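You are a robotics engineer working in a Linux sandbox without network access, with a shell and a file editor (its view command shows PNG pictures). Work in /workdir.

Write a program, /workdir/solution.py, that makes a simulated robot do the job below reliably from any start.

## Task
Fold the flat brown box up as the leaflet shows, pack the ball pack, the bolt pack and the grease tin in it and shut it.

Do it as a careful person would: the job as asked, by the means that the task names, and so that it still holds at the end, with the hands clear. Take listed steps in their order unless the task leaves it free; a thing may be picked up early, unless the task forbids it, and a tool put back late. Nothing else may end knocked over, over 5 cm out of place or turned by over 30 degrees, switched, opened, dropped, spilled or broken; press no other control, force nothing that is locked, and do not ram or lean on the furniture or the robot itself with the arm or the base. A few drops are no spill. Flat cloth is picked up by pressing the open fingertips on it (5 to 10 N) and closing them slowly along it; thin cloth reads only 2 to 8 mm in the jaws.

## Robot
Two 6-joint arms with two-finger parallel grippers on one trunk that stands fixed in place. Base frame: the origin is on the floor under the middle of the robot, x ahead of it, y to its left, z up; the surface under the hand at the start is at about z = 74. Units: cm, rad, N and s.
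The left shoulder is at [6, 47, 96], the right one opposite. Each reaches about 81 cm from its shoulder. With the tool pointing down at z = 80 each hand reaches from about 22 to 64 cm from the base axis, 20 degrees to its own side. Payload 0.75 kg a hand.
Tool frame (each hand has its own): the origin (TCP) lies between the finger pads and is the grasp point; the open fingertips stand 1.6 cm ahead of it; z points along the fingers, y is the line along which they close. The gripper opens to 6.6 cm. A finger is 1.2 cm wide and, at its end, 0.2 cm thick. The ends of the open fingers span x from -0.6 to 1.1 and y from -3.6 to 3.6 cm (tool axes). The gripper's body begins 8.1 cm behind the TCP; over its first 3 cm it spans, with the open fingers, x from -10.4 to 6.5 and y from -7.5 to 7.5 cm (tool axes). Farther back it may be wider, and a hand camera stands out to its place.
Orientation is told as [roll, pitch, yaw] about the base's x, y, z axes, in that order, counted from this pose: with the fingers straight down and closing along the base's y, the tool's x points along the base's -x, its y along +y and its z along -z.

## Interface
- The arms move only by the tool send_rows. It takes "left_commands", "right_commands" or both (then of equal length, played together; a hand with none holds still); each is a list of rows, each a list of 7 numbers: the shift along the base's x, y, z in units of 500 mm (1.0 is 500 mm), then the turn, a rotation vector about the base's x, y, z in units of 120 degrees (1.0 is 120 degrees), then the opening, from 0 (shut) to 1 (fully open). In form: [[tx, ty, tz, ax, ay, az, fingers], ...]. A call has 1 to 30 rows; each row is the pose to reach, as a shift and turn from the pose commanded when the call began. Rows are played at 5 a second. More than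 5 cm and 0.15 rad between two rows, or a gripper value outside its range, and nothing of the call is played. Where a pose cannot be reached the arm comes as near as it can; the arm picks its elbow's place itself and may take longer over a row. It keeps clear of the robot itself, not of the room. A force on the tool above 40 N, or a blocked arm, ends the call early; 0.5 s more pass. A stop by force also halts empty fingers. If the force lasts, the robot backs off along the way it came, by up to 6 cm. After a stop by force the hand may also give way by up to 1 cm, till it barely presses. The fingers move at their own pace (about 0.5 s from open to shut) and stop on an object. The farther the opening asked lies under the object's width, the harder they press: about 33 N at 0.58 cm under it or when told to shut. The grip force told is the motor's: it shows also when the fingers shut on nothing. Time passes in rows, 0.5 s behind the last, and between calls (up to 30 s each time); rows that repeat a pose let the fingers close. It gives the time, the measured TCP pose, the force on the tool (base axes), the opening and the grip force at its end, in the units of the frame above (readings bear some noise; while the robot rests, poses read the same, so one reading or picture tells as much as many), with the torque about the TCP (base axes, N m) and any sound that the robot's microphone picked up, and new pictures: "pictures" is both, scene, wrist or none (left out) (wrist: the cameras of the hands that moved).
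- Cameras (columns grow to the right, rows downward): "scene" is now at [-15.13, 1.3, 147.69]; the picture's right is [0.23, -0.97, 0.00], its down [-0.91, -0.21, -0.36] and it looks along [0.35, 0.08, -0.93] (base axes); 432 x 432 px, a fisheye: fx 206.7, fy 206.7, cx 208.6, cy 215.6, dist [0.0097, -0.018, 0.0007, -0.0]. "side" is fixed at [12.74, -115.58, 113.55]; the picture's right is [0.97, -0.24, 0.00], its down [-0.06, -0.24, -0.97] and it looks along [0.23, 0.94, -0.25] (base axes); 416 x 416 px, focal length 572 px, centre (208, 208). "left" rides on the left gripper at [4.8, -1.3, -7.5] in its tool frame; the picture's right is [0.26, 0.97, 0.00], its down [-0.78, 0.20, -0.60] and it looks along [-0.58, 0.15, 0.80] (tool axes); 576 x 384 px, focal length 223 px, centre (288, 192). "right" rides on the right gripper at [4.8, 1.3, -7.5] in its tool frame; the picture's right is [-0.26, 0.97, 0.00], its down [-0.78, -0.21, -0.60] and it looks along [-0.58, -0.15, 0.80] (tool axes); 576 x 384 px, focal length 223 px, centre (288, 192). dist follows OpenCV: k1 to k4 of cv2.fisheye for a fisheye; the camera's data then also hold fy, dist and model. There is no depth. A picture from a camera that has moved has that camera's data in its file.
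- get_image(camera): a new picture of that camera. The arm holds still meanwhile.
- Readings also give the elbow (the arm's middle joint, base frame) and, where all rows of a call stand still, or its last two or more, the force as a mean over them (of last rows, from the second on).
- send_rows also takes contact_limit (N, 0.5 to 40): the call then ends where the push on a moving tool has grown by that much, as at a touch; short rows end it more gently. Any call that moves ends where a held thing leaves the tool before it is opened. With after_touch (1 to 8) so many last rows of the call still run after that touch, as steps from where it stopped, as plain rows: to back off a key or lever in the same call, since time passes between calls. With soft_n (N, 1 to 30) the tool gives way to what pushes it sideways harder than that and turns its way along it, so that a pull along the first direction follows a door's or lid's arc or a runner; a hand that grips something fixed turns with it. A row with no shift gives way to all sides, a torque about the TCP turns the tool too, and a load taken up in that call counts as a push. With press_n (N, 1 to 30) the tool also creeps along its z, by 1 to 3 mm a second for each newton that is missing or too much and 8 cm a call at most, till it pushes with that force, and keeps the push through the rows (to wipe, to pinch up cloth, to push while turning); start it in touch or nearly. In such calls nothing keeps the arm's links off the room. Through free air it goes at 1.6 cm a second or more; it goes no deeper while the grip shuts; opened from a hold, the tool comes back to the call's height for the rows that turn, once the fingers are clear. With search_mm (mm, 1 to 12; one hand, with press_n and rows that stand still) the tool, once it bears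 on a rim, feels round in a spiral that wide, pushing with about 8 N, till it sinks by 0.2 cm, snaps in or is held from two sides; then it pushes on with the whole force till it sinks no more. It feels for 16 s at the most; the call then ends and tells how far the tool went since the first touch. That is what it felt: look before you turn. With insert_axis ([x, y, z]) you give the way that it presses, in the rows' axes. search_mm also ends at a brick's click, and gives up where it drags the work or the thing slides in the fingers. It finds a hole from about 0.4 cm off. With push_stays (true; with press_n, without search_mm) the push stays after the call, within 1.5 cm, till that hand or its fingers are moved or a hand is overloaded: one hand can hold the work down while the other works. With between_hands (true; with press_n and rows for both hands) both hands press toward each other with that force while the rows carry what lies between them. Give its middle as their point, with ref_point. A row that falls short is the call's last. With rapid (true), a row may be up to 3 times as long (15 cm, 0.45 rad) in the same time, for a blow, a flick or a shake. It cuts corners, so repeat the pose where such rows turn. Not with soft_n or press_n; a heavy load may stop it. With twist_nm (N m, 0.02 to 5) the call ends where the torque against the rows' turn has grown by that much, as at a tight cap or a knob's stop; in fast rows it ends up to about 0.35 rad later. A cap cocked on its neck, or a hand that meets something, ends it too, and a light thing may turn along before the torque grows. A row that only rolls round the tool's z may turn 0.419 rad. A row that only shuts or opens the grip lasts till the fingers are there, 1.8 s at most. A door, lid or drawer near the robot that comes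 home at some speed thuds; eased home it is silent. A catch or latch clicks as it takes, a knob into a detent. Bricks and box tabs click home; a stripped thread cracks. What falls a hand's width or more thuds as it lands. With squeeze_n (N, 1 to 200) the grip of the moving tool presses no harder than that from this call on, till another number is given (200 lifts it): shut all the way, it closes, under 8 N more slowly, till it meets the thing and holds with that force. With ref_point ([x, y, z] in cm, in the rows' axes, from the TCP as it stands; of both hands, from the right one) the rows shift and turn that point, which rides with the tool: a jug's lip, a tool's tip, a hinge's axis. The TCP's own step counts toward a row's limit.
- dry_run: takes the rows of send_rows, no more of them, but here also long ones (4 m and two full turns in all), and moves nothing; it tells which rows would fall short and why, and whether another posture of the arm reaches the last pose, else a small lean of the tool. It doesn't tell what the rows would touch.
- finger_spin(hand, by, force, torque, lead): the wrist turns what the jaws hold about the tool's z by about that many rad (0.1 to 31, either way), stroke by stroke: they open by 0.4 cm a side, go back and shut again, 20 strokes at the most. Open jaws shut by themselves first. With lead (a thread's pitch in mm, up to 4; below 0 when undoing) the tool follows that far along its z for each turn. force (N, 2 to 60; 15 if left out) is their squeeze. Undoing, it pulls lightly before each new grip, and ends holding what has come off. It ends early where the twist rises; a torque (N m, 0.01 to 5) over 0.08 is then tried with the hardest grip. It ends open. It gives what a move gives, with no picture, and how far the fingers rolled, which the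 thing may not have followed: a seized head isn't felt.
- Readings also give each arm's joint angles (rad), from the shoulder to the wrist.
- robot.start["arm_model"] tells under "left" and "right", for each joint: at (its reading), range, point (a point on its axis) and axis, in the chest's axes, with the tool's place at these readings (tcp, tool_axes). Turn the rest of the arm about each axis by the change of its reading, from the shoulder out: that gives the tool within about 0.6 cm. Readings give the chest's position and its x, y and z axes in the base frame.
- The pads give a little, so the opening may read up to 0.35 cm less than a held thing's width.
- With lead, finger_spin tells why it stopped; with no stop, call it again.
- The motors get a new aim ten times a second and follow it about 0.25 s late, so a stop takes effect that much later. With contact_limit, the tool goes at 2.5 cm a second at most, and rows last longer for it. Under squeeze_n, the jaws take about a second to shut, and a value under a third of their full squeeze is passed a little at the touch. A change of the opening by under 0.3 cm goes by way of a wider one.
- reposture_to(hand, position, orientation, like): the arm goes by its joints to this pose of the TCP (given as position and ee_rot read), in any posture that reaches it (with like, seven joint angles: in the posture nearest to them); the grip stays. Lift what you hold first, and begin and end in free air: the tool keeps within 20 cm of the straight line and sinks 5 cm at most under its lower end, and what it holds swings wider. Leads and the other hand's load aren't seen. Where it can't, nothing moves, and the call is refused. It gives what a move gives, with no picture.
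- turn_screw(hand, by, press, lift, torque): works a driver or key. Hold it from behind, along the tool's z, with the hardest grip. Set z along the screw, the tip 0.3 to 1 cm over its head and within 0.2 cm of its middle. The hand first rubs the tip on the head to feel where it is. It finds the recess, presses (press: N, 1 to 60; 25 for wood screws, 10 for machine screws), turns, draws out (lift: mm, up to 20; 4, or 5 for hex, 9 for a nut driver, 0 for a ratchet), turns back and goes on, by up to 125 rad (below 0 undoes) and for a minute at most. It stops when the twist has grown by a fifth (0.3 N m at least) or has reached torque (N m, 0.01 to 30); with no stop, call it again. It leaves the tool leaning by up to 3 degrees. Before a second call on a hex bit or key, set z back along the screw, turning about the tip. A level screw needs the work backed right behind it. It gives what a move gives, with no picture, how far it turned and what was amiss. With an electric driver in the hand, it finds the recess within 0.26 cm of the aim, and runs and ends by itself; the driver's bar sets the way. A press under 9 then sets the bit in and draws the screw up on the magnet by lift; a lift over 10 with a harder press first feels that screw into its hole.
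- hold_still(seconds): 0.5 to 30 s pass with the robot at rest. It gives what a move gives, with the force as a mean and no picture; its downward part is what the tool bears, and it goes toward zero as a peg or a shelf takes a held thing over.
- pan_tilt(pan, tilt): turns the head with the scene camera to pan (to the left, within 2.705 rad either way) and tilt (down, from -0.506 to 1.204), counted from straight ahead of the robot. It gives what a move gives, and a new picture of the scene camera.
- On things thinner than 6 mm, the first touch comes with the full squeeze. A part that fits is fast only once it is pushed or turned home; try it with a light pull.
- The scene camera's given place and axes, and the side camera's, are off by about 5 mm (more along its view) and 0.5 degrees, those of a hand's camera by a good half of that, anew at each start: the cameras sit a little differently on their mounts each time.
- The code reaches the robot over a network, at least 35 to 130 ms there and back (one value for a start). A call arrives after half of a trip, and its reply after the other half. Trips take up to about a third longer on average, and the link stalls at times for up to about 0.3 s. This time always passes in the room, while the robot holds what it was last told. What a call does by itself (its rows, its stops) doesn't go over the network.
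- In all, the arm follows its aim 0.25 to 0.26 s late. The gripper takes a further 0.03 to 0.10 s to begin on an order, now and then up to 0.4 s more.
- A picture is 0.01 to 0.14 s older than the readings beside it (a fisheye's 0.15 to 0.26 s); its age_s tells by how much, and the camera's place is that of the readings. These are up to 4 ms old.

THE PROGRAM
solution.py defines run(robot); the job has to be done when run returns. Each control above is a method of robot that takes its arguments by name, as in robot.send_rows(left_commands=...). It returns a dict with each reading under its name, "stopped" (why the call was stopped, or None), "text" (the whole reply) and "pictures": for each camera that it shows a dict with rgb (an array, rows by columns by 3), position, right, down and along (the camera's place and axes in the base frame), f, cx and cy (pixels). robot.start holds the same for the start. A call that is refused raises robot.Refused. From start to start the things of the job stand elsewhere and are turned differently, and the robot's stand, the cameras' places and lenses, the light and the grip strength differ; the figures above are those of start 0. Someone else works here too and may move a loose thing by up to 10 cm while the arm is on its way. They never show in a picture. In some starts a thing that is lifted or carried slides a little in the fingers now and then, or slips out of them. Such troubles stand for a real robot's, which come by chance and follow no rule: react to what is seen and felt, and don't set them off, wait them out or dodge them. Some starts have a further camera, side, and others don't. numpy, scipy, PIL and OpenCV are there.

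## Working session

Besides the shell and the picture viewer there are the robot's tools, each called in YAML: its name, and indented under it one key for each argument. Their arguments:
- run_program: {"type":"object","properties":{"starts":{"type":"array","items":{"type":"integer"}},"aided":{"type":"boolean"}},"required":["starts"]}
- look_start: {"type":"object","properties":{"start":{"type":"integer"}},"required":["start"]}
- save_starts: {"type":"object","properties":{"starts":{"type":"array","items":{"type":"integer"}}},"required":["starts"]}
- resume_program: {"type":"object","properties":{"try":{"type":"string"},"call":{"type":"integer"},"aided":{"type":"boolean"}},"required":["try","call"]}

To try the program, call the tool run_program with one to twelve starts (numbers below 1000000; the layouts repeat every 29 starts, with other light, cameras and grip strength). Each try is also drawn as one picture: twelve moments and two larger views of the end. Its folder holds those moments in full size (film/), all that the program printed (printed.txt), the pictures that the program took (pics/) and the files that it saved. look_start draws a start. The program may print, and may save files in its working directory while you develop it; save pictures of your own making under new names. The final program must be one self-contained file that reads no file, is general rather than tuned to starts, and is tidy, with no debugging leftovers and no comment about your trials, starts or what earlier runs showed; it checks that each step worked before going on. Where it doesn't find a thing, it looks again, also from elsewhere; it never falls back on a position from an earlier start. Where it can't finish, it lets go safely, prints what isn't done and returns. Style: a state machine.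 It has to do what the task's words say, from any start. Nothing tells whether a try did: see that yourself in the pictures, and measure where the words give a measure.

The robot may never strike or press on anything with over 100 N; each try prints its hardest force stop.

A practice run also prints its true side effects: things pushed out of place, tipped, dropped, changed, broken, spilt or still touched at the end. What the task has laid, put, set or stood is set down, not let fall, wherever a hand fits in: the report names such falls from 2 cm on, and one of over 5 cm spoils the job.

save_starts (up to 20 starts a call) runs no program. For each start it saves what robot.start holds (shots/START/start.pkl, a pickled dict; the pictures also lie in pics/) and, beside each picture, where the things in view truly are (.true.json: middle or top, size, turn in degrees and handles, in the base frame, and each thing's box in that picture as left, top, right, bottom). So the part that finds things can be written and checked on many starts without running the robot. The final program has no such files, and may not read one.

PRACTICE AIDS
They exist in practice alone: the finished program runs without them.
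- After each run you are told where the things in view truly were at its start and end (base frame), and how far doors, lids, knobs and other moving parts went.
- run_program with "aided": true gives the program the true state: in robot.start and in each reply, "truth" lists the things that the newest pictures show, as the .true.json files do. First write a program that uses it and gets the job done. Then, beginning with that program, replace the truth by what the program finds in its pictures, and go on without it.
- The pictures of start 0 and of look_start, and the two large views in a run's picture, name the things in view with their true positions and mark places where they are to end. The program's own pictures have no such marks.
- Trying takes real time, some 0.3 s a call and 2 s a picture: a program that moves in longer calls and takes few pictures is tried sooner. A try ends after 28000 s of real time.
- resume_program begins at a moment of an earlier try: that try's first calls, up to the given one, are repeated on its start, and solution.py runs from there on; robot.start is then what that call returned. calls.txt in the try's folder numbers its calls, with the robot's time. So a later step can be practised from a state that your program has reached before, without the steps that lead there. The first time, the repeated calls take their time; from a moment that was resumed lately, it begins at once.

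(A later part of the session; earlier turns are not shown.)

```bash
cd /workdir; cat src/f_job.py
```

```text
# ---------------------------------------------------------------- the job

TUCK = 4.28  # depth of the wings and the flap
HOLD = 25  # N with which one hand pins the card while the other folds it


def finger(point, rotation, outward, width=OPEN):
    """Where the middle of the tips has to be so that the finger on the outward side has its lowest corner at this point."""
    across = rotation[:, 1] * np.sign(rotation[:, 1] @ outward)
    return point - across * width / 2 + Z * 0.52 * abs(rotation[2, 0])


def other(hand):
    return HANDS[hand == "left"]


def require(condition, otherwise):
    if not condition:
        raise Trouble(otherwise)


class Hinge:
    """A panel, the place on its crease where a hand works, and how that hand is held."""

    def __init__(self, rig, hand, point, out, width, rotation, jaws=OPEN):
        self.rig, self.hand, self.point, self.out, self.width = rig, hand, vec(*point, 0), out, width
        self.rotation, self.jaws = rotation, jaws

    def held(self, rotation, jaws=OPEN):
        return Hinge(self.rig, self.hand, self.point[:2], self.out, self.width, rotation, jaws)

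    def at(self, reach, height, inward=0, down=0):
        """The outer finger, so far out from the crease and so high, pushing inward and down."""
        tip = finger(self.point + reach * self.out + height * Z, self.rotation, self.out, self.jaws)
        return self.rig.at(tip, self.rotation, self.jaws, -inward * self.out - down * Z)

    def arc(self, degrees, radius, squeeze=0, lift=0, drop=0):
        """The outer finger on the panel at that angle, pushing toward the crease and round it."""
        (reach, height), (cos, sin) = polar(radius, degrees), polar(1, degrees)
        return self.at(reach, height - drop, squeeze * cos + lift * sin, squeeze * sin - lift * cos)

    def angle(self):
        """How far round the crease the outer finger has come."""
        offset = self.rig.tip(self.hand) - finger(self.point + CARD / 2 * Z, self.rotation, self.out, self.jaws)
        return np.degrees(np.arctan2(offset[2], offset @ self.out))


class Job:
    def __init__(self, robot):
        self.robot, self.rig = robot, Rig(robot)
        self.box, self.arms = self.rig.box, self.rig.arms
        self.items, self.table = things_to_pack(), None

    # -------------------------------------------------------- finding things

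    def park(self, *hands):
        self.rig.move({hand: [Goal(vec(36, 34 * self.arms[hand].side - 4, 96), hand_axes(-45 * self.arms[hand].side), OPEN)]
                       for hand in hands}, rest=1, free=True)

    def survey(self):
        rig = self.rig
        self.park(*HANDS)
        scene = View("scene", self.robot.pan_tilt(pan=-0.1, tilt=1.0)["pictures"]["scene"], self.arms)
        require(self.box.search(scene, np.arange(-180, 180, 4)) > 0.4, "the flat box doesn't show")
        self.box.update(scene)
        for n, (left, right) in enumerate((((-2, 17, 16), (0, -16, 16)), ((-3, 11, 8), (5, -12, 8)))):
            rig.move({"left": [rig.at(left, hand_axes(-90 * n, 10 + 15 * n))], "right": [rig.at(right, hand_axes(-90 * n, -15 * n))]}, rest=1, free=True)
            for hand in HANDS:
                view = rig.view(hand)
                if n == 0:
                    self.box.find_mount(view)
                self.box.update(view)
        self.table = Table(self.box.camera(scene)[0])

    def find_items(self, items):
        """Looks over the table from one place after another till all of them have shown."""
        missing = list(items)
        for x, y, yaw in ((42, 28, -90), (42, 15, -90), (30, 22, 0), (44, 22, 0), (36, 36, -90), (50, 30, -45), (36, 5, -45)):
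            self.rig.move({"left": [Goal(vec(x, y, TABLE + 21), hand_axes(yaw, 15 * (y < 10)), 0)]}, rest=1, free=True)
            camera = self.box.camera(self.rig.view("left"))[0]
            missing = [item for item in missing if not item.find(camera, (45, 20), 27)]
            if not missing:
                return
        raise Trouble(f"the {missing[0].name} doesn't show")

    # -------------------------------------------------------- moving the things to pack

    def grip_for(self, item):
        """The left hand's yaw and lean for a thing, and whether it then grips the long way."""
        options = []
        for yaw in np.arange(-90, 1, 15) if item.round else (item.yaw + 125 + vec(0, 90)) % 180 - 125:
            lengthwise = not item.round and abs((yaw - item.yaw + 45) % 180 - 45) > 45
            for lean in range(0, 40, 5):
                reach = self.arms["left"].reach(item.centre, item_axes(yaw, lean))
                options.append((20 * max(reach - 57.5, 0) + lean + 30 * lengthwise + abs(yaw + 90) / 50, yaw, lean, lengthwise))
        return min(options)[1:]

    def pick(self, item):
        """Grips a thing where it is seen from close above. Returns the hand's yaw and lean, and whether it grips the long way."""
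        rig, arm = self.rig, self.arms["left"]
        for _ in range(5):
            aimed, (yaw, lean, lengthwise) = item.centre, self.grip_for(item)
            rotation = item_axes(yaw, lean)
            rig.move({"left": [Goal(aimed + height * Z, rotation, OPEN) for height in (9, 4.5)]}, rest=1, free=True)
            if not item.find(self.box.camera(rig.view("left"))[0], aimed, 6):
                self.find_items([item])
                continue
            twist = 0 if item.round else (item.yaw - yaw + 90 * lengthwise + 90) % 180 - 90
            if np.linalg.norm(item.centre - aimed) > 1 or abs(twist) > 12:
                continue
            rotation = item_axes(yaw + twist, lean)
            rig.move({"left": [Goal(item.centre + height * Z, rotation, OPEN) for height in (2.8, GRIP_HEIGHT)]}, step=1.2, rest=1)
            if arm.true_tip()[0][2] < TABLE + 1.4:
                rig.grip("left", 0)
                if abs(arm.width - item.size[int(not lengthwise)] + 0.15) < 0.5:
                    return yaw + twist, lean, lengthwise
                rig.grip("left", OPEN)
            rig.rise("left", 5)
        raise Trouble(f"the {item.name} couldn't be gripped")

    def carry(self, item, place, rotation, height):
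        """Takes what the left hand grips to that place, at that height, and sets it down."""
        rig, arm = self.rig, self.arms["left"]
        start, held = arm.present(), arm.width
        over = vec(*place[:2], TABLE + GRIP_HEIGHT + height)
        rig.move({"left": [Goal(vec(*start.tip[:2], over[2]), start.rotation, 0), Goal(over, rotation, 0)]}, step=2, rest=1, free=True)
        require(abs(arm.width - held) < 1, f"the {item.name} slipped")
        rig.move({"left": [Goal(place + (GRIP_HEIGHT + above) * Z, rotation, 0, -down * Z) for above, down in ((1, 0), (0, 0), (0, 3))]}, step=1, rest=1)
        rig.grip("left", min(held + 1.4, OPEN))
        rig.rise("left", height + 2)
        item.centre = place

    def set_aside(self, item, free_from):
        """Moves a thing to the nearest bare spot that lies to the left of that line."""
        yaw, lean, lengthwise = self.pick(item)
        spots = self.table.bare_spots(4.2)
        gaps = np.min([np.linalg.norm(spots - near.centre, axis=1) for near in self.items if near is not item], 0)
        cost = np.linalg.norm(spots - item.centre, axis=1) + 20 * (np.maximum(free_from - spots[:, 1], 0) + np.maximum(8.5 - gaps, 0)
                                                                  + np.maximum(spots[:, 0] - 54, 0))
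        self.carry(item, spots[cost.argmin()], item_axes(0 if lengthwise else -90, lean), 3.5)
        item.yaw = 90.0

    def make_room(self):
        for _ in range(4):
            self.find_items(self.items)
            in_way = [item for item in self.items if item.centre[1] < INNER_END + 6.5 and item.centre[0] < self.work_place()[0] + 19]
            if not in_way:
                return
            for item in sorted(in_way, key=lambda item: -item.centre[1]):
                self.set_aside(item, INNER_END + 8)
        raise Trouble("the things to pack are still in the way")

    # -------------------------------------------------------- holding and sliding the card

    def work_place(self, reach=SIDE_X + WALL, y=-5.5):
        """Where the card's near edge, so far from the box's middle, lies either well on the table or well over its edge."""
        return vec(reach + (25.75 if self.table.near > 27.2 else max(25.75, self.table.near + 2.1)), y, TABLE)

    def bearing(self, hand, down, sideways=(0, 0, 0)):
        """The hand stays where it is and pushes so."""
        goal = self.arms[hand].present()
        return Goal(goal.tip, goal.rotation, goal.width, self.box.axes @ sideways - down * Z)

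    def pin(self, spots, force):
        """Pins the card to the table with both open fingertips of each hand; a spot is x, y and the hand's lean."""
        def over(heights, parts):
            return {hand: [self.rig.at((x, y, CARD + 0.52 * abs(np.sin(np.radians(lean))) + height), hand_axes(-90, lean), OPEN, -part * force * Z)
                           for height, part in zip(heights, parts)] for hand, (x, y, lean) in spots.items()}

        self.rig.move(over((8.5, 1.5), (0, 0)), rest=1, free=True)
        self.box.loosen(0.3, 1)
        for hand in spots:
            self.rig.look(hand)
        self.rig.move(over((0.7, 0, 0, 0), (0, 0, 0.4, 1)), step=0.8)

    def slide(self, spots, place):
        """Slides the card under the fingertips till it lies square at that place."""
        rig = self.rig
        for _ in range(4):
            offset, yaw = place - self.box.origin, np.degrees(self.box.x[2])
            if abs(offset[0]) < 0.7 and abs(offset[1]) < 1.3 and (abs(yaw) < 3 or len(spots) == 1):
                return
            self.pin(spots, 8)
            origin, starts, paths = self.box.origin, {hand: self.arms[hand].present() for hand in spots}, {}
            for hand, start in starts.items():
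                turns = [turn(Z, -part * yaw * (len(spots) > 1)) for part in (0, 0.25, 0.5, 0.75, 1)]
                tips = [origin + k / 4 * offset + rotation @ (start.tip - origin) for k, rotation in enumerate(turns)]
                drag = start.push + 2.5 * unit(tips[-1] - tips[0])
                paths[hand] = [Goal(tip, rotation @ start.rotation, OPEN, drag) for tip, rotation in zip(tips, turns)]
            rig.move(paths, step=1.2, rest=1)
            self.box.x[Tracker.PLACE] = *place[:2], np.radians(yaw * (len(spots) == 1))
            self.box.loosen(1.2, 4)
            rig.rise(*spots, 8)
            require(sum(rig.look(camera) for camera in (*spots, "scene")) > 1, "the box was lost from sight")
        raise Trouble("the box doesn't slide into place")

    def square_up(self):
        self.slide({"left": (0, 10, 25), "right": (0, -20, -10)}, self.work_place())

    # -------------------------------------------------------- folding

    def pry(self, hinge, squeeze, drop):
        """Sets a fingertip on the table beside a panel, presses it against the edge and lifts."""
        rig, hand, holder, edge = self.rig, hinge.hand, other(hinge.hand), hinge.width
        rig.move({hand: [hinge.at(edge + 0.8, 3), hinge.at(edge + 0.6, 1.2)]}, step=1.5, rest=1, free=True)
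        self.box.loosen(0.3, 1)
        rig.look(hand)
        path = [hinge.at(edge + 0.55, 0.3), hinge.at(edge + 0.55, 0, 0, 2), hinge.at(edge + 0.55, 0, 0, 5), hinge.at(edge + 0.5, 0, 4, 4),
                hinge.at(edge, 0, 5, 4), hinge.at(edge, 0, squeeze, 5), hinge.at(edge, 0, squeeze + 1, 3)]
        plain, braced = self.bearing(holder, HOLD), self.bearing(holder, HOLD, 0.7 * squeeze * hinge.out)
        rig.move({hand: path, holder: [plain] * 5 + [braced]}, step=0.6)
        lifts = [hinge.arc(degrees, edge, squeeze, min(degrees / 2, 2 + degrees / 8), drop * min(degrees / 14, 1)) for degrees in range(0, 35, 2)]
        rig.move({hand: lifts})

    def lift_edge(self, crease, hinge):
        """Pries a flat panel up a little, lets it settle, then gets the fingertip under it and lifts it halfway."""
        hand, edge, holder, ajar = hinge.hand, hinge.width, other(hinge.hand), False
        for _ in range(7):
            self.pry(hinge, *((8, 0.6) if ajar else (13, 0)))
            share = self.box.favours(self.rig.view(hand), {crease: 42}, {crease: 2})
            log("held", share, status())
            held = share > 0.35
            if held and ajar:
                onward = [hinge.arc(degrees, edge, squeeze, 4, 0.7) for degrees, squeeze in ((43, 5), (58, 2))]
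                self.rig.move({hand: onward, holder: [self.bearing(holder, HOLD)]}, step=0.6)
                return
            self.rig.move({hand: [hinge.arc(33, edge, 4, 2), hinge.at(edge + 0.8, 3.5)], holder: [self.bearing(holder, HOLD)]}, step=0.8)
            self.box.expect(crease, 9 if held else 5, 4)
            ajar = held
        raise Trouble(f"the {crease} can't be pried up")

    def press_over(self, hinge, peak, seconds, leave):
        """Pushes a lifted panel on to the peak angle, holds it there to take its set, and eases it back."""
        rig, hand, holder, radius = self.rig, hinge.hand, other(hinge.hand), hinge.width - 1.2
        angles, force = np.linspace(75, peak, 6), peak / 22
        rig.move({hand: [hinge.arc(degrees, radius, 0, degrees / 22, -CARD) for degrees in angles], holder: [self.bearing(holder, HOLD)]},
                 step=1.2, rest=1, pictures=PICS)
        while hinge.angle() < peak - 1.2 and force < 22:
            force += np.clip(0.7 * (peak - hinge.angle()), 1.2, 5)
            rig.move({hand: [hinge.arc(peak, radius, 0, force, -CARD)]}, rest=1, pictures=PICS)
        log("angle", hinge.angle())
        rig.wait(seconds)
        rig.move({hand: [hinge.arc(degrees, radius, drop=-CARD) for degrees in angles[-2::-1]] + leave}, step=1.5, rest=1, free=True)

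    def confirm(self, hand, folded, unfolded):
        """Checks in a hand's picture that the creases stand near the folded angles and not near the others."""
        view = self.rig.view(hand)
        share = self.box.favours(view, folded, unfolded)
        log("favours", share)
        for crease, degrees in (folded if share > 0.65 else unfolded).items():
            self.box.expect(crease, degrees, 7)
        self.box.loosen(0.3, 1)
        self.box.update(view)
        require(share > 0.65, f"the {next(iter(folded))} isn't up")

    def raise_side(self, s):
        side = END_NAMES[s] + " side"
        hinge = Hinge(self.rig, "right", (s * SIDE_X, -5.5), s * X, WALL, hand_axes(-90, -16 - 4 * s, 7 * s))
        self.rig.move({"right": [self.rig.at((4 * s, -14, 9), hinge.rotation), hinge.at(WALL + 0.8, 8)]})
        self.pin({"left": (-2.5 * s, 0.2, 33)}, HOLD)
        self.lift_edge(side, hinge)
        self.press_over(hinge, 150, 10, [hinge.at(2, 4), hinge.at(4, 9)])
        ears = [END_NAMES[s] + " front ear", END_NAMES[s] + " back ear"]
        self.confirm("right", {side: 89, **dict.fromkeys(ears, -20)}, {side: 12, **dict.fromkeys(ears, 0)})
        self.rig.rise("left", 8)

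    def fold_ear(self, hand, s):
        """Pinches an ear from above and turns it well past square about its crease."""
        rig, end = self.rig, self.arms[hand].side
        side, ear = END_NAMES[s] + " side", END_NAMES[s] + (" front ear" if end > 0 else " back ear")

        def on_ear(wall, fold, width, height=3.4):
            tilt, swing = turn(Y, s * (90 - wall)), turn(Z, s * end * fold)
            return rig.at(vec(s * SIDE_X, end * SIDE_Y, CARD / 2) + tilt @ swing @ vec(0, end * 3.6, height),
                          tilt @ swing @ hand_axes(-90 * s * end), width)

        rig.move({hand: [on_ear(self.box.angle(side), self.box.angle(ear), 4, height) for height in (9, 6.5)]}, rest=1, free=True)
        self.box.loosen(0.3, 1)
        rig.look(hand)
        wall, fold = self.box.angle(side), self.box.angle(ear)
        rig.move({hand: [on_ear(wall, fold, 4)]}, step=1.2, rest=1, free=True)
        rig.grip(hand, 0)
        rig.move({hand: [on_ear(wall + part * (87 - wall), fold + part * (145 - fold), 0) for part in np.linspace(0.1, 1, 10)]}, rest=1, pictures=PICS)
        rig.wait(7)
        rig.move({hand: [on_ear(87 + part * (wall - 87), 145 - 60 * part, 0) for part in np.linspace(0.2, 1, 5)]})
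        rig.grip(hand, 2.5)
        rig.move({hand: [on_ear(wall, 85, 2.5, 9)]}, rest=1, free=True, pictures=PICS)
        self.box.expect(ear, 84, 5)

    def raise_front(self):
        """Creases the inner wall, which opens a way under the front wall, and stands that against the ears."""
        rig = self.rig
        inner = Hinge(rig, "left", (0, 13.8), Y, INNER_END - 13.8, hand_axes(0, 10))
        front = Hinge(rig, "left", (0, END_Y), Y, WALL, hand_axes(0, 25))
        rig.move({"left": [rig.at((0, 14, 10), inner.rotation), inner.at(inner.width + 0.8, 8)]})
        self.pin({"right": (0, -3.3, -15)}, HOLD)
        self.lift_edge("wall top", inner)
        self.press_over(inner, 105, 3, [front.at(7, 2)])
        path = [front.at(5.3, 0.6, 2), front.arc(14, 4.5, 1, 3, 0.3)] + [front.arc(degrees, 4.3, 0, 4) for degrees in (30, 45, 60, 75, 86)]
        rig.move({"left": path}, step=1, rest=1, pictures=PICS)
        rig.wait(8)
        rig.move({"left": [front.arc(65, 4.3), front.at(5.5, 3.5), front.at(5.5, 11)]}, step=1.5, rest=1, free=True, pictures=PICS)
        for crease, degrees in (("front wall", 51), ("wall top", 24), ("inner wall", 24)):
            self.box.expect(crease, degrees, 10)

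    def roll_over(self):
        """One finger turns the inner wall over the ears while the other backs the front wall; then they pinch the tabs home."""
        rig, box = self.rig, self.box

        def upper(front, over):
            return box.point("inner wall", vec(0, 17.3, -CARD / 2), {"front wall": front, "wall top": over / 2, "inner wall": over / 2})

        def leaning(tip):
            rotation = hand_axes(0, 55)
            return rig.at(tip + 2.5 * rotation[:, 1], rotation, 5)

        def spanning(front, over, height):
            high, low = upper(front, over), box.point("front wall", vec(0, END_Y + height, -CARD / 2), {"front wall": front})
            lean = np.degrees(np.arctan2(high[2] - low[2], low[1] - high[1]))
            return rig.at((high + low) / 2, hand_axes(0, lean), np.linalg.norm(high - low), -3 * polar(1, over)[1] * Z)

        start = upper(51, 48) + 2 * Y
        rig.move({"left": [leaning(start + 2 * Y + 5 * Z), leaning(start)]}, step=2, rest=1, free=True, pictures=PICS)
        rig.move({"left": [leaning(upper(62, 50)), leaning(upper(74, 55)), spanning(84, 60, 3.9)]}, step=1, rest=1, pictures=PICS)
        rig.move({"left": [spanning(84, 75, 3.6), spanning(84, 90, 3.3)]}, step=1, rest=1, pictures=PICS)
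        rig.move({"left": [spanning(84, 112, 2.9)]}, step=1, rest=1, pictures=PICS)
        rig.move({"right": [self.bearing("right", 0), rig.at((0, -3.3, 7.5), hand_axes(-90, -15)), rig.at((0, -14, 10), hand_axes(-90, -15))]}, free=True, pictures=PICS)
        rig.move({"left": [spanning(85, 135, 2.5)]}, step=1, rest=1, pictures=PICS)
        rig.move({"left": [spanning(87, 160, 2.2)]}, step=1, rest=1, pictures=PICS)
        rig.move({"left": [rig.at((0, 7.8, 2), hand_axes(0), width, -down * Z) for width, down in ((1.2, 0), (0, 0), (0, 0), (0, 4))]}, step=1, rest=3, pictures=PICS)
        rig.grip("left", 2.5)
        rig.move({"left": [rig.at((0, 7.8, 10), hand_axes(0), 2.5)]}, rest=1, free=True, pictures=PICS)
        for crease in ("front wall", "wall top", "inner wall", "far side", "near side", "far front ear", "near front ear"):
            box.expect(crease, 89.5, 1)

    def slide_tray(self, place):
        self.slide({"left": (0, 2, 15), "right": (0, -20, -10)}, place)

    def fold_wing(self, s):
        wing = END_NAMES[s] + " wing"
        hinge = Hinge(self.rig, "right", (s * LID_X, -25), s * X, TUCK, hand_axes(-90, -16 - 4 * s, 7 * s))
        pressing = hinge.held(hand_axes(-90, -36, 7 * s))
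        self.rig.move({"right": [self.rig.at((4 * s, -33, 9), hinge.rotation), hinge.at(TUCK + 0.8, 8)]})
        self.pin({"left": (-1.3 * s, -18.7, 25)}, HOLD)
        self.lift_edge(wing, hinge)
        self.press_over(pressing, 151, 10, [pressing.at(2, 3), hinge.at(5, 9)])
        self.confirm("right", {wing: 90}, {wing: 12})
        self.rig.rise("left", 8)

    def fold_flap(self):
        hinge = Hinge(self.rig, "right", (3.5, FLAP_Y), -Y, TUCK, hand_axes(0, -17))
        pressing = hinge.held(hand_axes(0, -35), 3)
        self.rig.move({"right": [hinge.at(TUCK + 5, 9)]})
        self.pin({"left": (-0.8, -21, 36)}, HOLD)
        self.lift_edge("flap", hinge)
        self.press_over(pressing, 165, 10, [pressing.at(2, 3), hinge.at(8, 9)])
        self.confirm("right", {"flap": 98}, {"flap": 12})
        self.rig.rise("left", 10)

    def raise_lid(self):
        """Lifts the lid by the flap's crease till the back wall stands against its ears."""
        rig, length = self.rig, -FLAP_Y - END_Y + CARD / 2
        hinge = Hinge(rig, "right", (0, -END_Y), -Y, length, hand_axes(0, -20))
        behind = hinge.held(hand_axes(0, -35))
        holding = [rig.at((0, 2, CARD + height), hand_axes(0, 12), 0, -down * Z) for height, down in ((10, 0), (1.5, 0), (0, 0), (0, 15))]
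        rig.move({"left": holding[:2], "right": [hinge.at(length + 1, 9), hinge.at(length + 0.8, 1.2)]}, rest=1, free=True)
        self.box.loosen(0.3, 1)
        rig.look("right")
        rig.move({"left": holding[2:], "right": [hinge.at(length + 0.6, 0.1)]}, step=0.8)
        rig.move({"right": [hinge.at(length, 0.1, 5)] + [hinge.arc(degrees, length, 4.5, 1.5) for degrees in range(2, 36, 4)]}, step=1, pictures=PICS)
        rig.move({"right": [behind.arc(degrees, radius, 0, 1.5) for degrees, radius in ((42, 19.6), (50, 18.6), (60, 18.6))]}, step=1.5, pictures=PICS)
        rig.move({"right": [behind.arc(degrees, 18.6, 0, 1.5) for degrees in (70, 80, 90, 98)]}, step=1.5, rest=1, pictures=PICS)
        rig.wait(6)
        rig.move({"right": [behind.arc(degrees, 18.6) for degrees in (90, 80, 70, 60, 50)] + [behind.at(17, 16), behind.at(22, 18)]}, step=2, rest=1, free=True, pictures=PICS)
        for crease, degrees in (("back wall", 52), ("lid", 5)):
            self.box.expect(crease, degrees, 5)
        rig.rise("left", 10)

    def pack(self, item):
        yaw, lean, lengthwise = self.pick(item)
        self.carry(item, self.box.origin + self.box.axes @ item.berth, self.box.axes @ item_axes(-90, lean), 6.8)

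    def shut(self):
        rig, box = self.rig, self.box

        def on_lid(back, lid, along, lean, away=0):
            point = box.point("lid", vec(0, LID_Y - along, -CARD / 2 - away), {"back wall": back, "lid": lid})
            return rig.at(point, hand_axes(0, lean), 0)

        brace = [rig.at((0, END_Y + gap, height), hand_axes(0, 35), 0) for gap, height in ((3, 10), (2, 2.5), (0.4, 2))]
        rig.move({"left": brace, "right": [on_lid(50, 5, 11, -50, 5)]}, rest=1, free=True, pictures=PICS)
        rig.move({"right": [on_lid(back, lid, 11, -50) for back, lid in ((55, 5), (70, 8), (80, 12), (90, 15))]}, step=1.5, rest=1, pictures='both')
        rig.move({"right": [on_lid(90, lid, 10, -45) for lid in (25, 35)]}, step=1.5, rest=1, pictures='both')
        for lid, along, lean in ((45, 10, -40), (55, 10, -35), (65, 10.3, -30), (73, 10.6, -28), (80, 11, -25), (90, 11.5, -25)):
            rig.move({"right": [on_lid(90, lid, along, lean)]}, step=1, rest=1, pictures='both')
            rig.view("left")
        rig.move({"right": [self.bearing("right", 8)]}, rest=1, pictures='both')
        rig.wait(10)
        rig.rise("right", "left", 8)
```

```bash
cd /workdir; cat dev/e12.py; echo ------; cat dev/harness.py; echo ------; cat dev/mk.py; echo -----; cat dev/lg.sh dev/lt.sh
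```

```text
def experiment(j):
    g=j.rig
    j.survey(); log('table',j.table.near,j.table.left); log('== room'); j.make_room(); log('== square'); j.square_up()
    for s in (1,-1):
        log('== side',s); j.raise_side(s)
    log('== ears')
    j.pin({'left':(0,16,25)},12)
    for s in (-1,1): j.fold_ear('right',s)
    g.rise('left',8); g.move({'right':[g.at((0,-20,10),hand_axes(-90,-10))]})
    j.slide({"left": (0, 10, 25), "right": (0, -20, -10)},vec(37.5,1,TABLE))
    j.pin({'right':(0,-16,-10)},12)
    for s in (1,-1): j.fold_ear('left',s)
    g.look('left'); g.rise('right',9)
    log('== front'); j.raise_front(); log('== roll'); j.roll_over(); peek('scene')
    if DEV.angles['inner wall']<70 and not FAKE or DEV.angles['front wall']<80 and not FAKE: return
    log('== tray'); j.box.loosen(0.6,2); g.look('left'); j.slide_tray(j.work_place(LID_X+TUCK,11))
    for s in (1,-1): log('== wing',s); j.fold_wing(s)
    log('== flap'); j.fold_flap()
    log('== tray'); j.slide_tray(vec(37.5,5,TABLE))
    log('== lid'); j.raise_lid()
    log('== pack')
    for i in j.items[::-1]: j.pack(i)
    log('== shut'); j.shut(); peek('scene')
------
# ---------------------------------------------------------------- DEV HARNESS
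import pickle, base64, json, time
LOG = open('log.txt', 'a')
def log(*a): print(*a, file=LOG, flush=True)
def f2(v, n=2): return '[' + ' '.join(f'{x:.{n}f}' for x in np.ravel(v)) + ']'
TRUE_NAME = {'back wall': 'back wall', 'right back ear': 'near back ear', 'left back ear': 'far back ear', 'right front ear': 'near front ear', 'left front ear': 'far front ear', 'right side': 'near side', 'left side': 'far side', 'lid': 'lid', 'right lid wing': 'near wing', 'left lid wing': 'far wing', 'front wall': 'front wall', 'wall top': 'wall top', 'inner wall': 'inner wall', 'lid flap': 'flap'}
def short(n): return ''.join(w[0] for w in n.split()).upper() if ' ' in n else n
class DEV: n = 0; truth = {}; job = None; angles = {}; clock = 0; hist = []
class DevRobot:
    def __init__(s, robot):
        s._r = robot; s.start = robot.start; s.Refused = robot.Refused; s._truth(robot.start)
    def _truth(s, r):
        DEV.clock = r.get('clock', DEV.clock)
        for t in r.get('truth') or []:
            n = t['name'].replace('flat brown box ', ''); DEV.truth[n] = t
            if n in TRUE_NAME: DEV.angles[TRUE_NAME[n]] = t['now']
    def __getattr__(s, name):
        f = getattr(s._r, name)
        def call(**k):
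            dump()
            try: r = f(**k)
            except s._r.Refused as e:
                log(DEV.n, 'REFUSED', name, e); raise
            DEV.n += 1; s._truth(r)
            for l in r['text'].split('\n'):
                if l.strip() and not l.startswith(('clock', 'left_', 'right_', 'chest', 'head', 'left joints', 'right joints', 'truth', 'taken')): log(DEV.n, '  !', l[:260])
            return r
        return call
def plain(o):
    if isinstance(o, Goal): return ('Goal', o.__dict__)
    if isinstance(o, Table): return ('Table', {k: (v.astype(np.float16) if k == 'room' else v) for k, v in o.__dict__.items()})
    if isinstance(o, list) and o and isinstance(o[0], Item): return ('Items', [{k: v for k, v in i.__dict__.items() if k != 'tint'} for i in o])
    return o
def state():
    j = DEV.job; g = j.rig
    return dict(n=DEV.n, arms={h: {k: plain(v) for k, v in a.__dict__.items()} for h, a in g.arms.items()},
                box={k: v for k, v in g.box.__dict__.items() if k != 'arms'}, truth=DEV.truth, angles=DEV.angles,
                job={k: plain(v) for k, v in j.__dict__.items() if k not in ('rig', 'box', 'arms', 'robot')})
PENDING = {}
def dump():
    if DEV.job is not None and DEV.n in PENDING:
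        with open('states.pkl', 'ab') as f: pickle.dump(PENDING.pop(DEV.n), f)
def mark():
    if DEV.job is not None: PENDING[DEV.n] = pickle.loads(pickle.dumps(state()))
def restore(j, blob):
    s = pickle.loads(base64.b64decode(blob)); DEV.n = s['n']; DEV.truth = s['truth']; DEV.angles = s['angles']
    def un(v):
        if not (isinstance(v, tuple) and len(v) == 2 and isinstance(v[0], str)): return v
        if v[0] == 'Goal': return Goal(**v[1])
        if v[0] == 'Table': t = Table.__new__(Table); t.__dict__.update(v[1]); return t
        if v[0] == 'Items':
            out = things_to_pack()
            for i, d in zip(out, v[1]): i.__dict__.update({k: w for k, w in d.items() if k != 'berth'})
            return out
        return v
    for h, d in s['arms'].items(): j.rig.arms[h].__dict__.update({k: un(v) for k, v in d.items()})
    j.rig.box.__dict__.update(s['box']); j.__dict__.update({k: un(v) for k, v in s['job'].items()})
def status():
    b = DEV.job.rig.box; t = DEV.truth.get('flat brown box'); o = f'est{f2(b.x[:2],1)} {np.degrees(b.x[2]):.1f}'
    if t: o += f" T{f2(t['centre'],1)} {t['yaw']%360-180:.0f}" + (f" tilt{t['tilt']}" if t['tilt'] else '')
    for c in CREASES:
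        if abs(b.angle(c)) > 2 or abs(DEV.angles.get(c, 0)) > 2: o += f" {short(c)}={b.angle(c):.0f}" + (f"/{DEV.angles[c]:.0f}" if c in DEV.angles else '')
    return o
_move = Rig.move
def move(self, paths, *a, **k):
    try: return _move(self, paths, *a, **k)
    except Trouble as e:
        log(DEV.n, 'STOP', e); raise
    finally:
        o = f'{DEV.n} t={DEV.clock:.0f}'
        for h in (HANDS if VERBOSE > 1 else paths):
            arm = self.arms[h]; B = self.box.axes; p, R = arm.true_tip()
            o += f" |{h[0]} {f2(self.tip(h))} d{f2((p-arm.goal.tip)@B)} e{np.degrees(np.linalg.norm(rotvec(R@arm.goal.rotation.T))):.1f} F{f2(arm.force@B,0)} w{arm.width:.2f}"
        log(o); mark()
        if k.get('pictures', 'none') != 'none': log('     ', status())
Rig.move = move
_update = Tracker.update
def update(self, view, *a, **k):
    r = _update(self, view, *a, **k)
    if DEV.job is not None: log(DEV.n, 'see', view.name, f'{r[0]:.2f}/{r[1]}', status()); mark()
    return r
Tracker.update = update
_wait = Rig.wait
def wait(self, s): _wait(self, s); mark()
Rig.wait = wait
_view = Rig.view
def view(self, c):
    v = _view(self, c); mark(); return v
Rig.view = view
VERBOSE = 1
_find = Item.find
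def find(self, *a, **k):
    r = _find(self, *a, **k); t = DEV.truth.get(self.name)
    if r: log(DEV.n, 'item', self.name, f2(self.centre[:2], 1), self.yaw, *((f2(t['centre'], 1), (t['yaw'] + 90) % 180 - 90) if t else ())); mark()
    return r
Item.find = find
def peek(cam='scene'):
    DEV.job.rig.view(cam); log(DEV.n, 'peek', cam, status())
def begin(robot):
    j = Job(DevRobot(robot)); DEV.job = j
    if SAVED: restore(j, SAVED)
    return j
def run(robot):
    j = begin(robot)
    try: experiment(j)
    except Exception:
        import traceback; log(traceback.format_exc())
    finally: dump(); log('END', DEV.n, f't={DEV.clock:.0f}', status())
PICS = 'wrist'; FAKE = False
def sync(*names):
    """dev only: take crease angles from the truth"""
    for c in names or CREASES:
        if c in DEV.angles: DEV.job.box.expect(c, DEV.angles[c], 3 if abs(DEV.angles[c]) > 1 else 0.2)
    mark()
------
import sys,glob,pickle,base64
# mk.py exp.py [run call]   builds the dev solution.py ;  mk.py final  builds the real one
src=''.join(open(f).read() for f in sorted(glob.glob('/workdir/src/*.py')))
if sys.argv[1]=='final':
    open('/workdir/solution.py','w').write(src); sys.exit()
blob=None
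if len(sys.argv)>2:
    d=glob.glob(f'/workdir/runs/{sys.argv[2]}*')[0]; f=open(d+'/states.pkl','rb'); have=[]
    try:
        while True:
            s=pickle.load(f); have.append(s['n'])
            if s['n']==int(sys.argv[3]): blob=base64.b64encode(pickle.dumps(s)).decode()
    except EOFError: pass
    assert blob, have
    print('resume',d.replace('/workdir/',''),sys.argv[3])
out=src+'\n'+open('/workdir/dev/harness.py').read()+f'\nSAVED={blob!r}\n'+open(sys.argv[1]).read()
compile(out,'solution.py','exec')
open('/workdir/solution.py','w').write(out)
-----
#!/bin/bash
# lg.sh RUN [from-line]
cat /workdir/runs/$1*/log.txt | sed -z 's/\n      est/  est/g' | sed -E 's/ T\[([^]]*) 74\.[12]\]/ T[\1]/; s/ w6\.(5[5-9]|6[0-9])//g' | tail -n +${2:-1} | cut -c1-260
#!/bin/bash
# lt.sh RUN [from-line] [drop-regex]: log with true angles only
/workdir/dev/lg.sh $1 ${2:-1} | sed -E 's/est\[[^]]*\] [-0-9.]* //; s/=-?[0-9]+\//=/g' | sed -E "s/ (${3:-XXX})=[-0-9]*//g" | cut -c1-230
```

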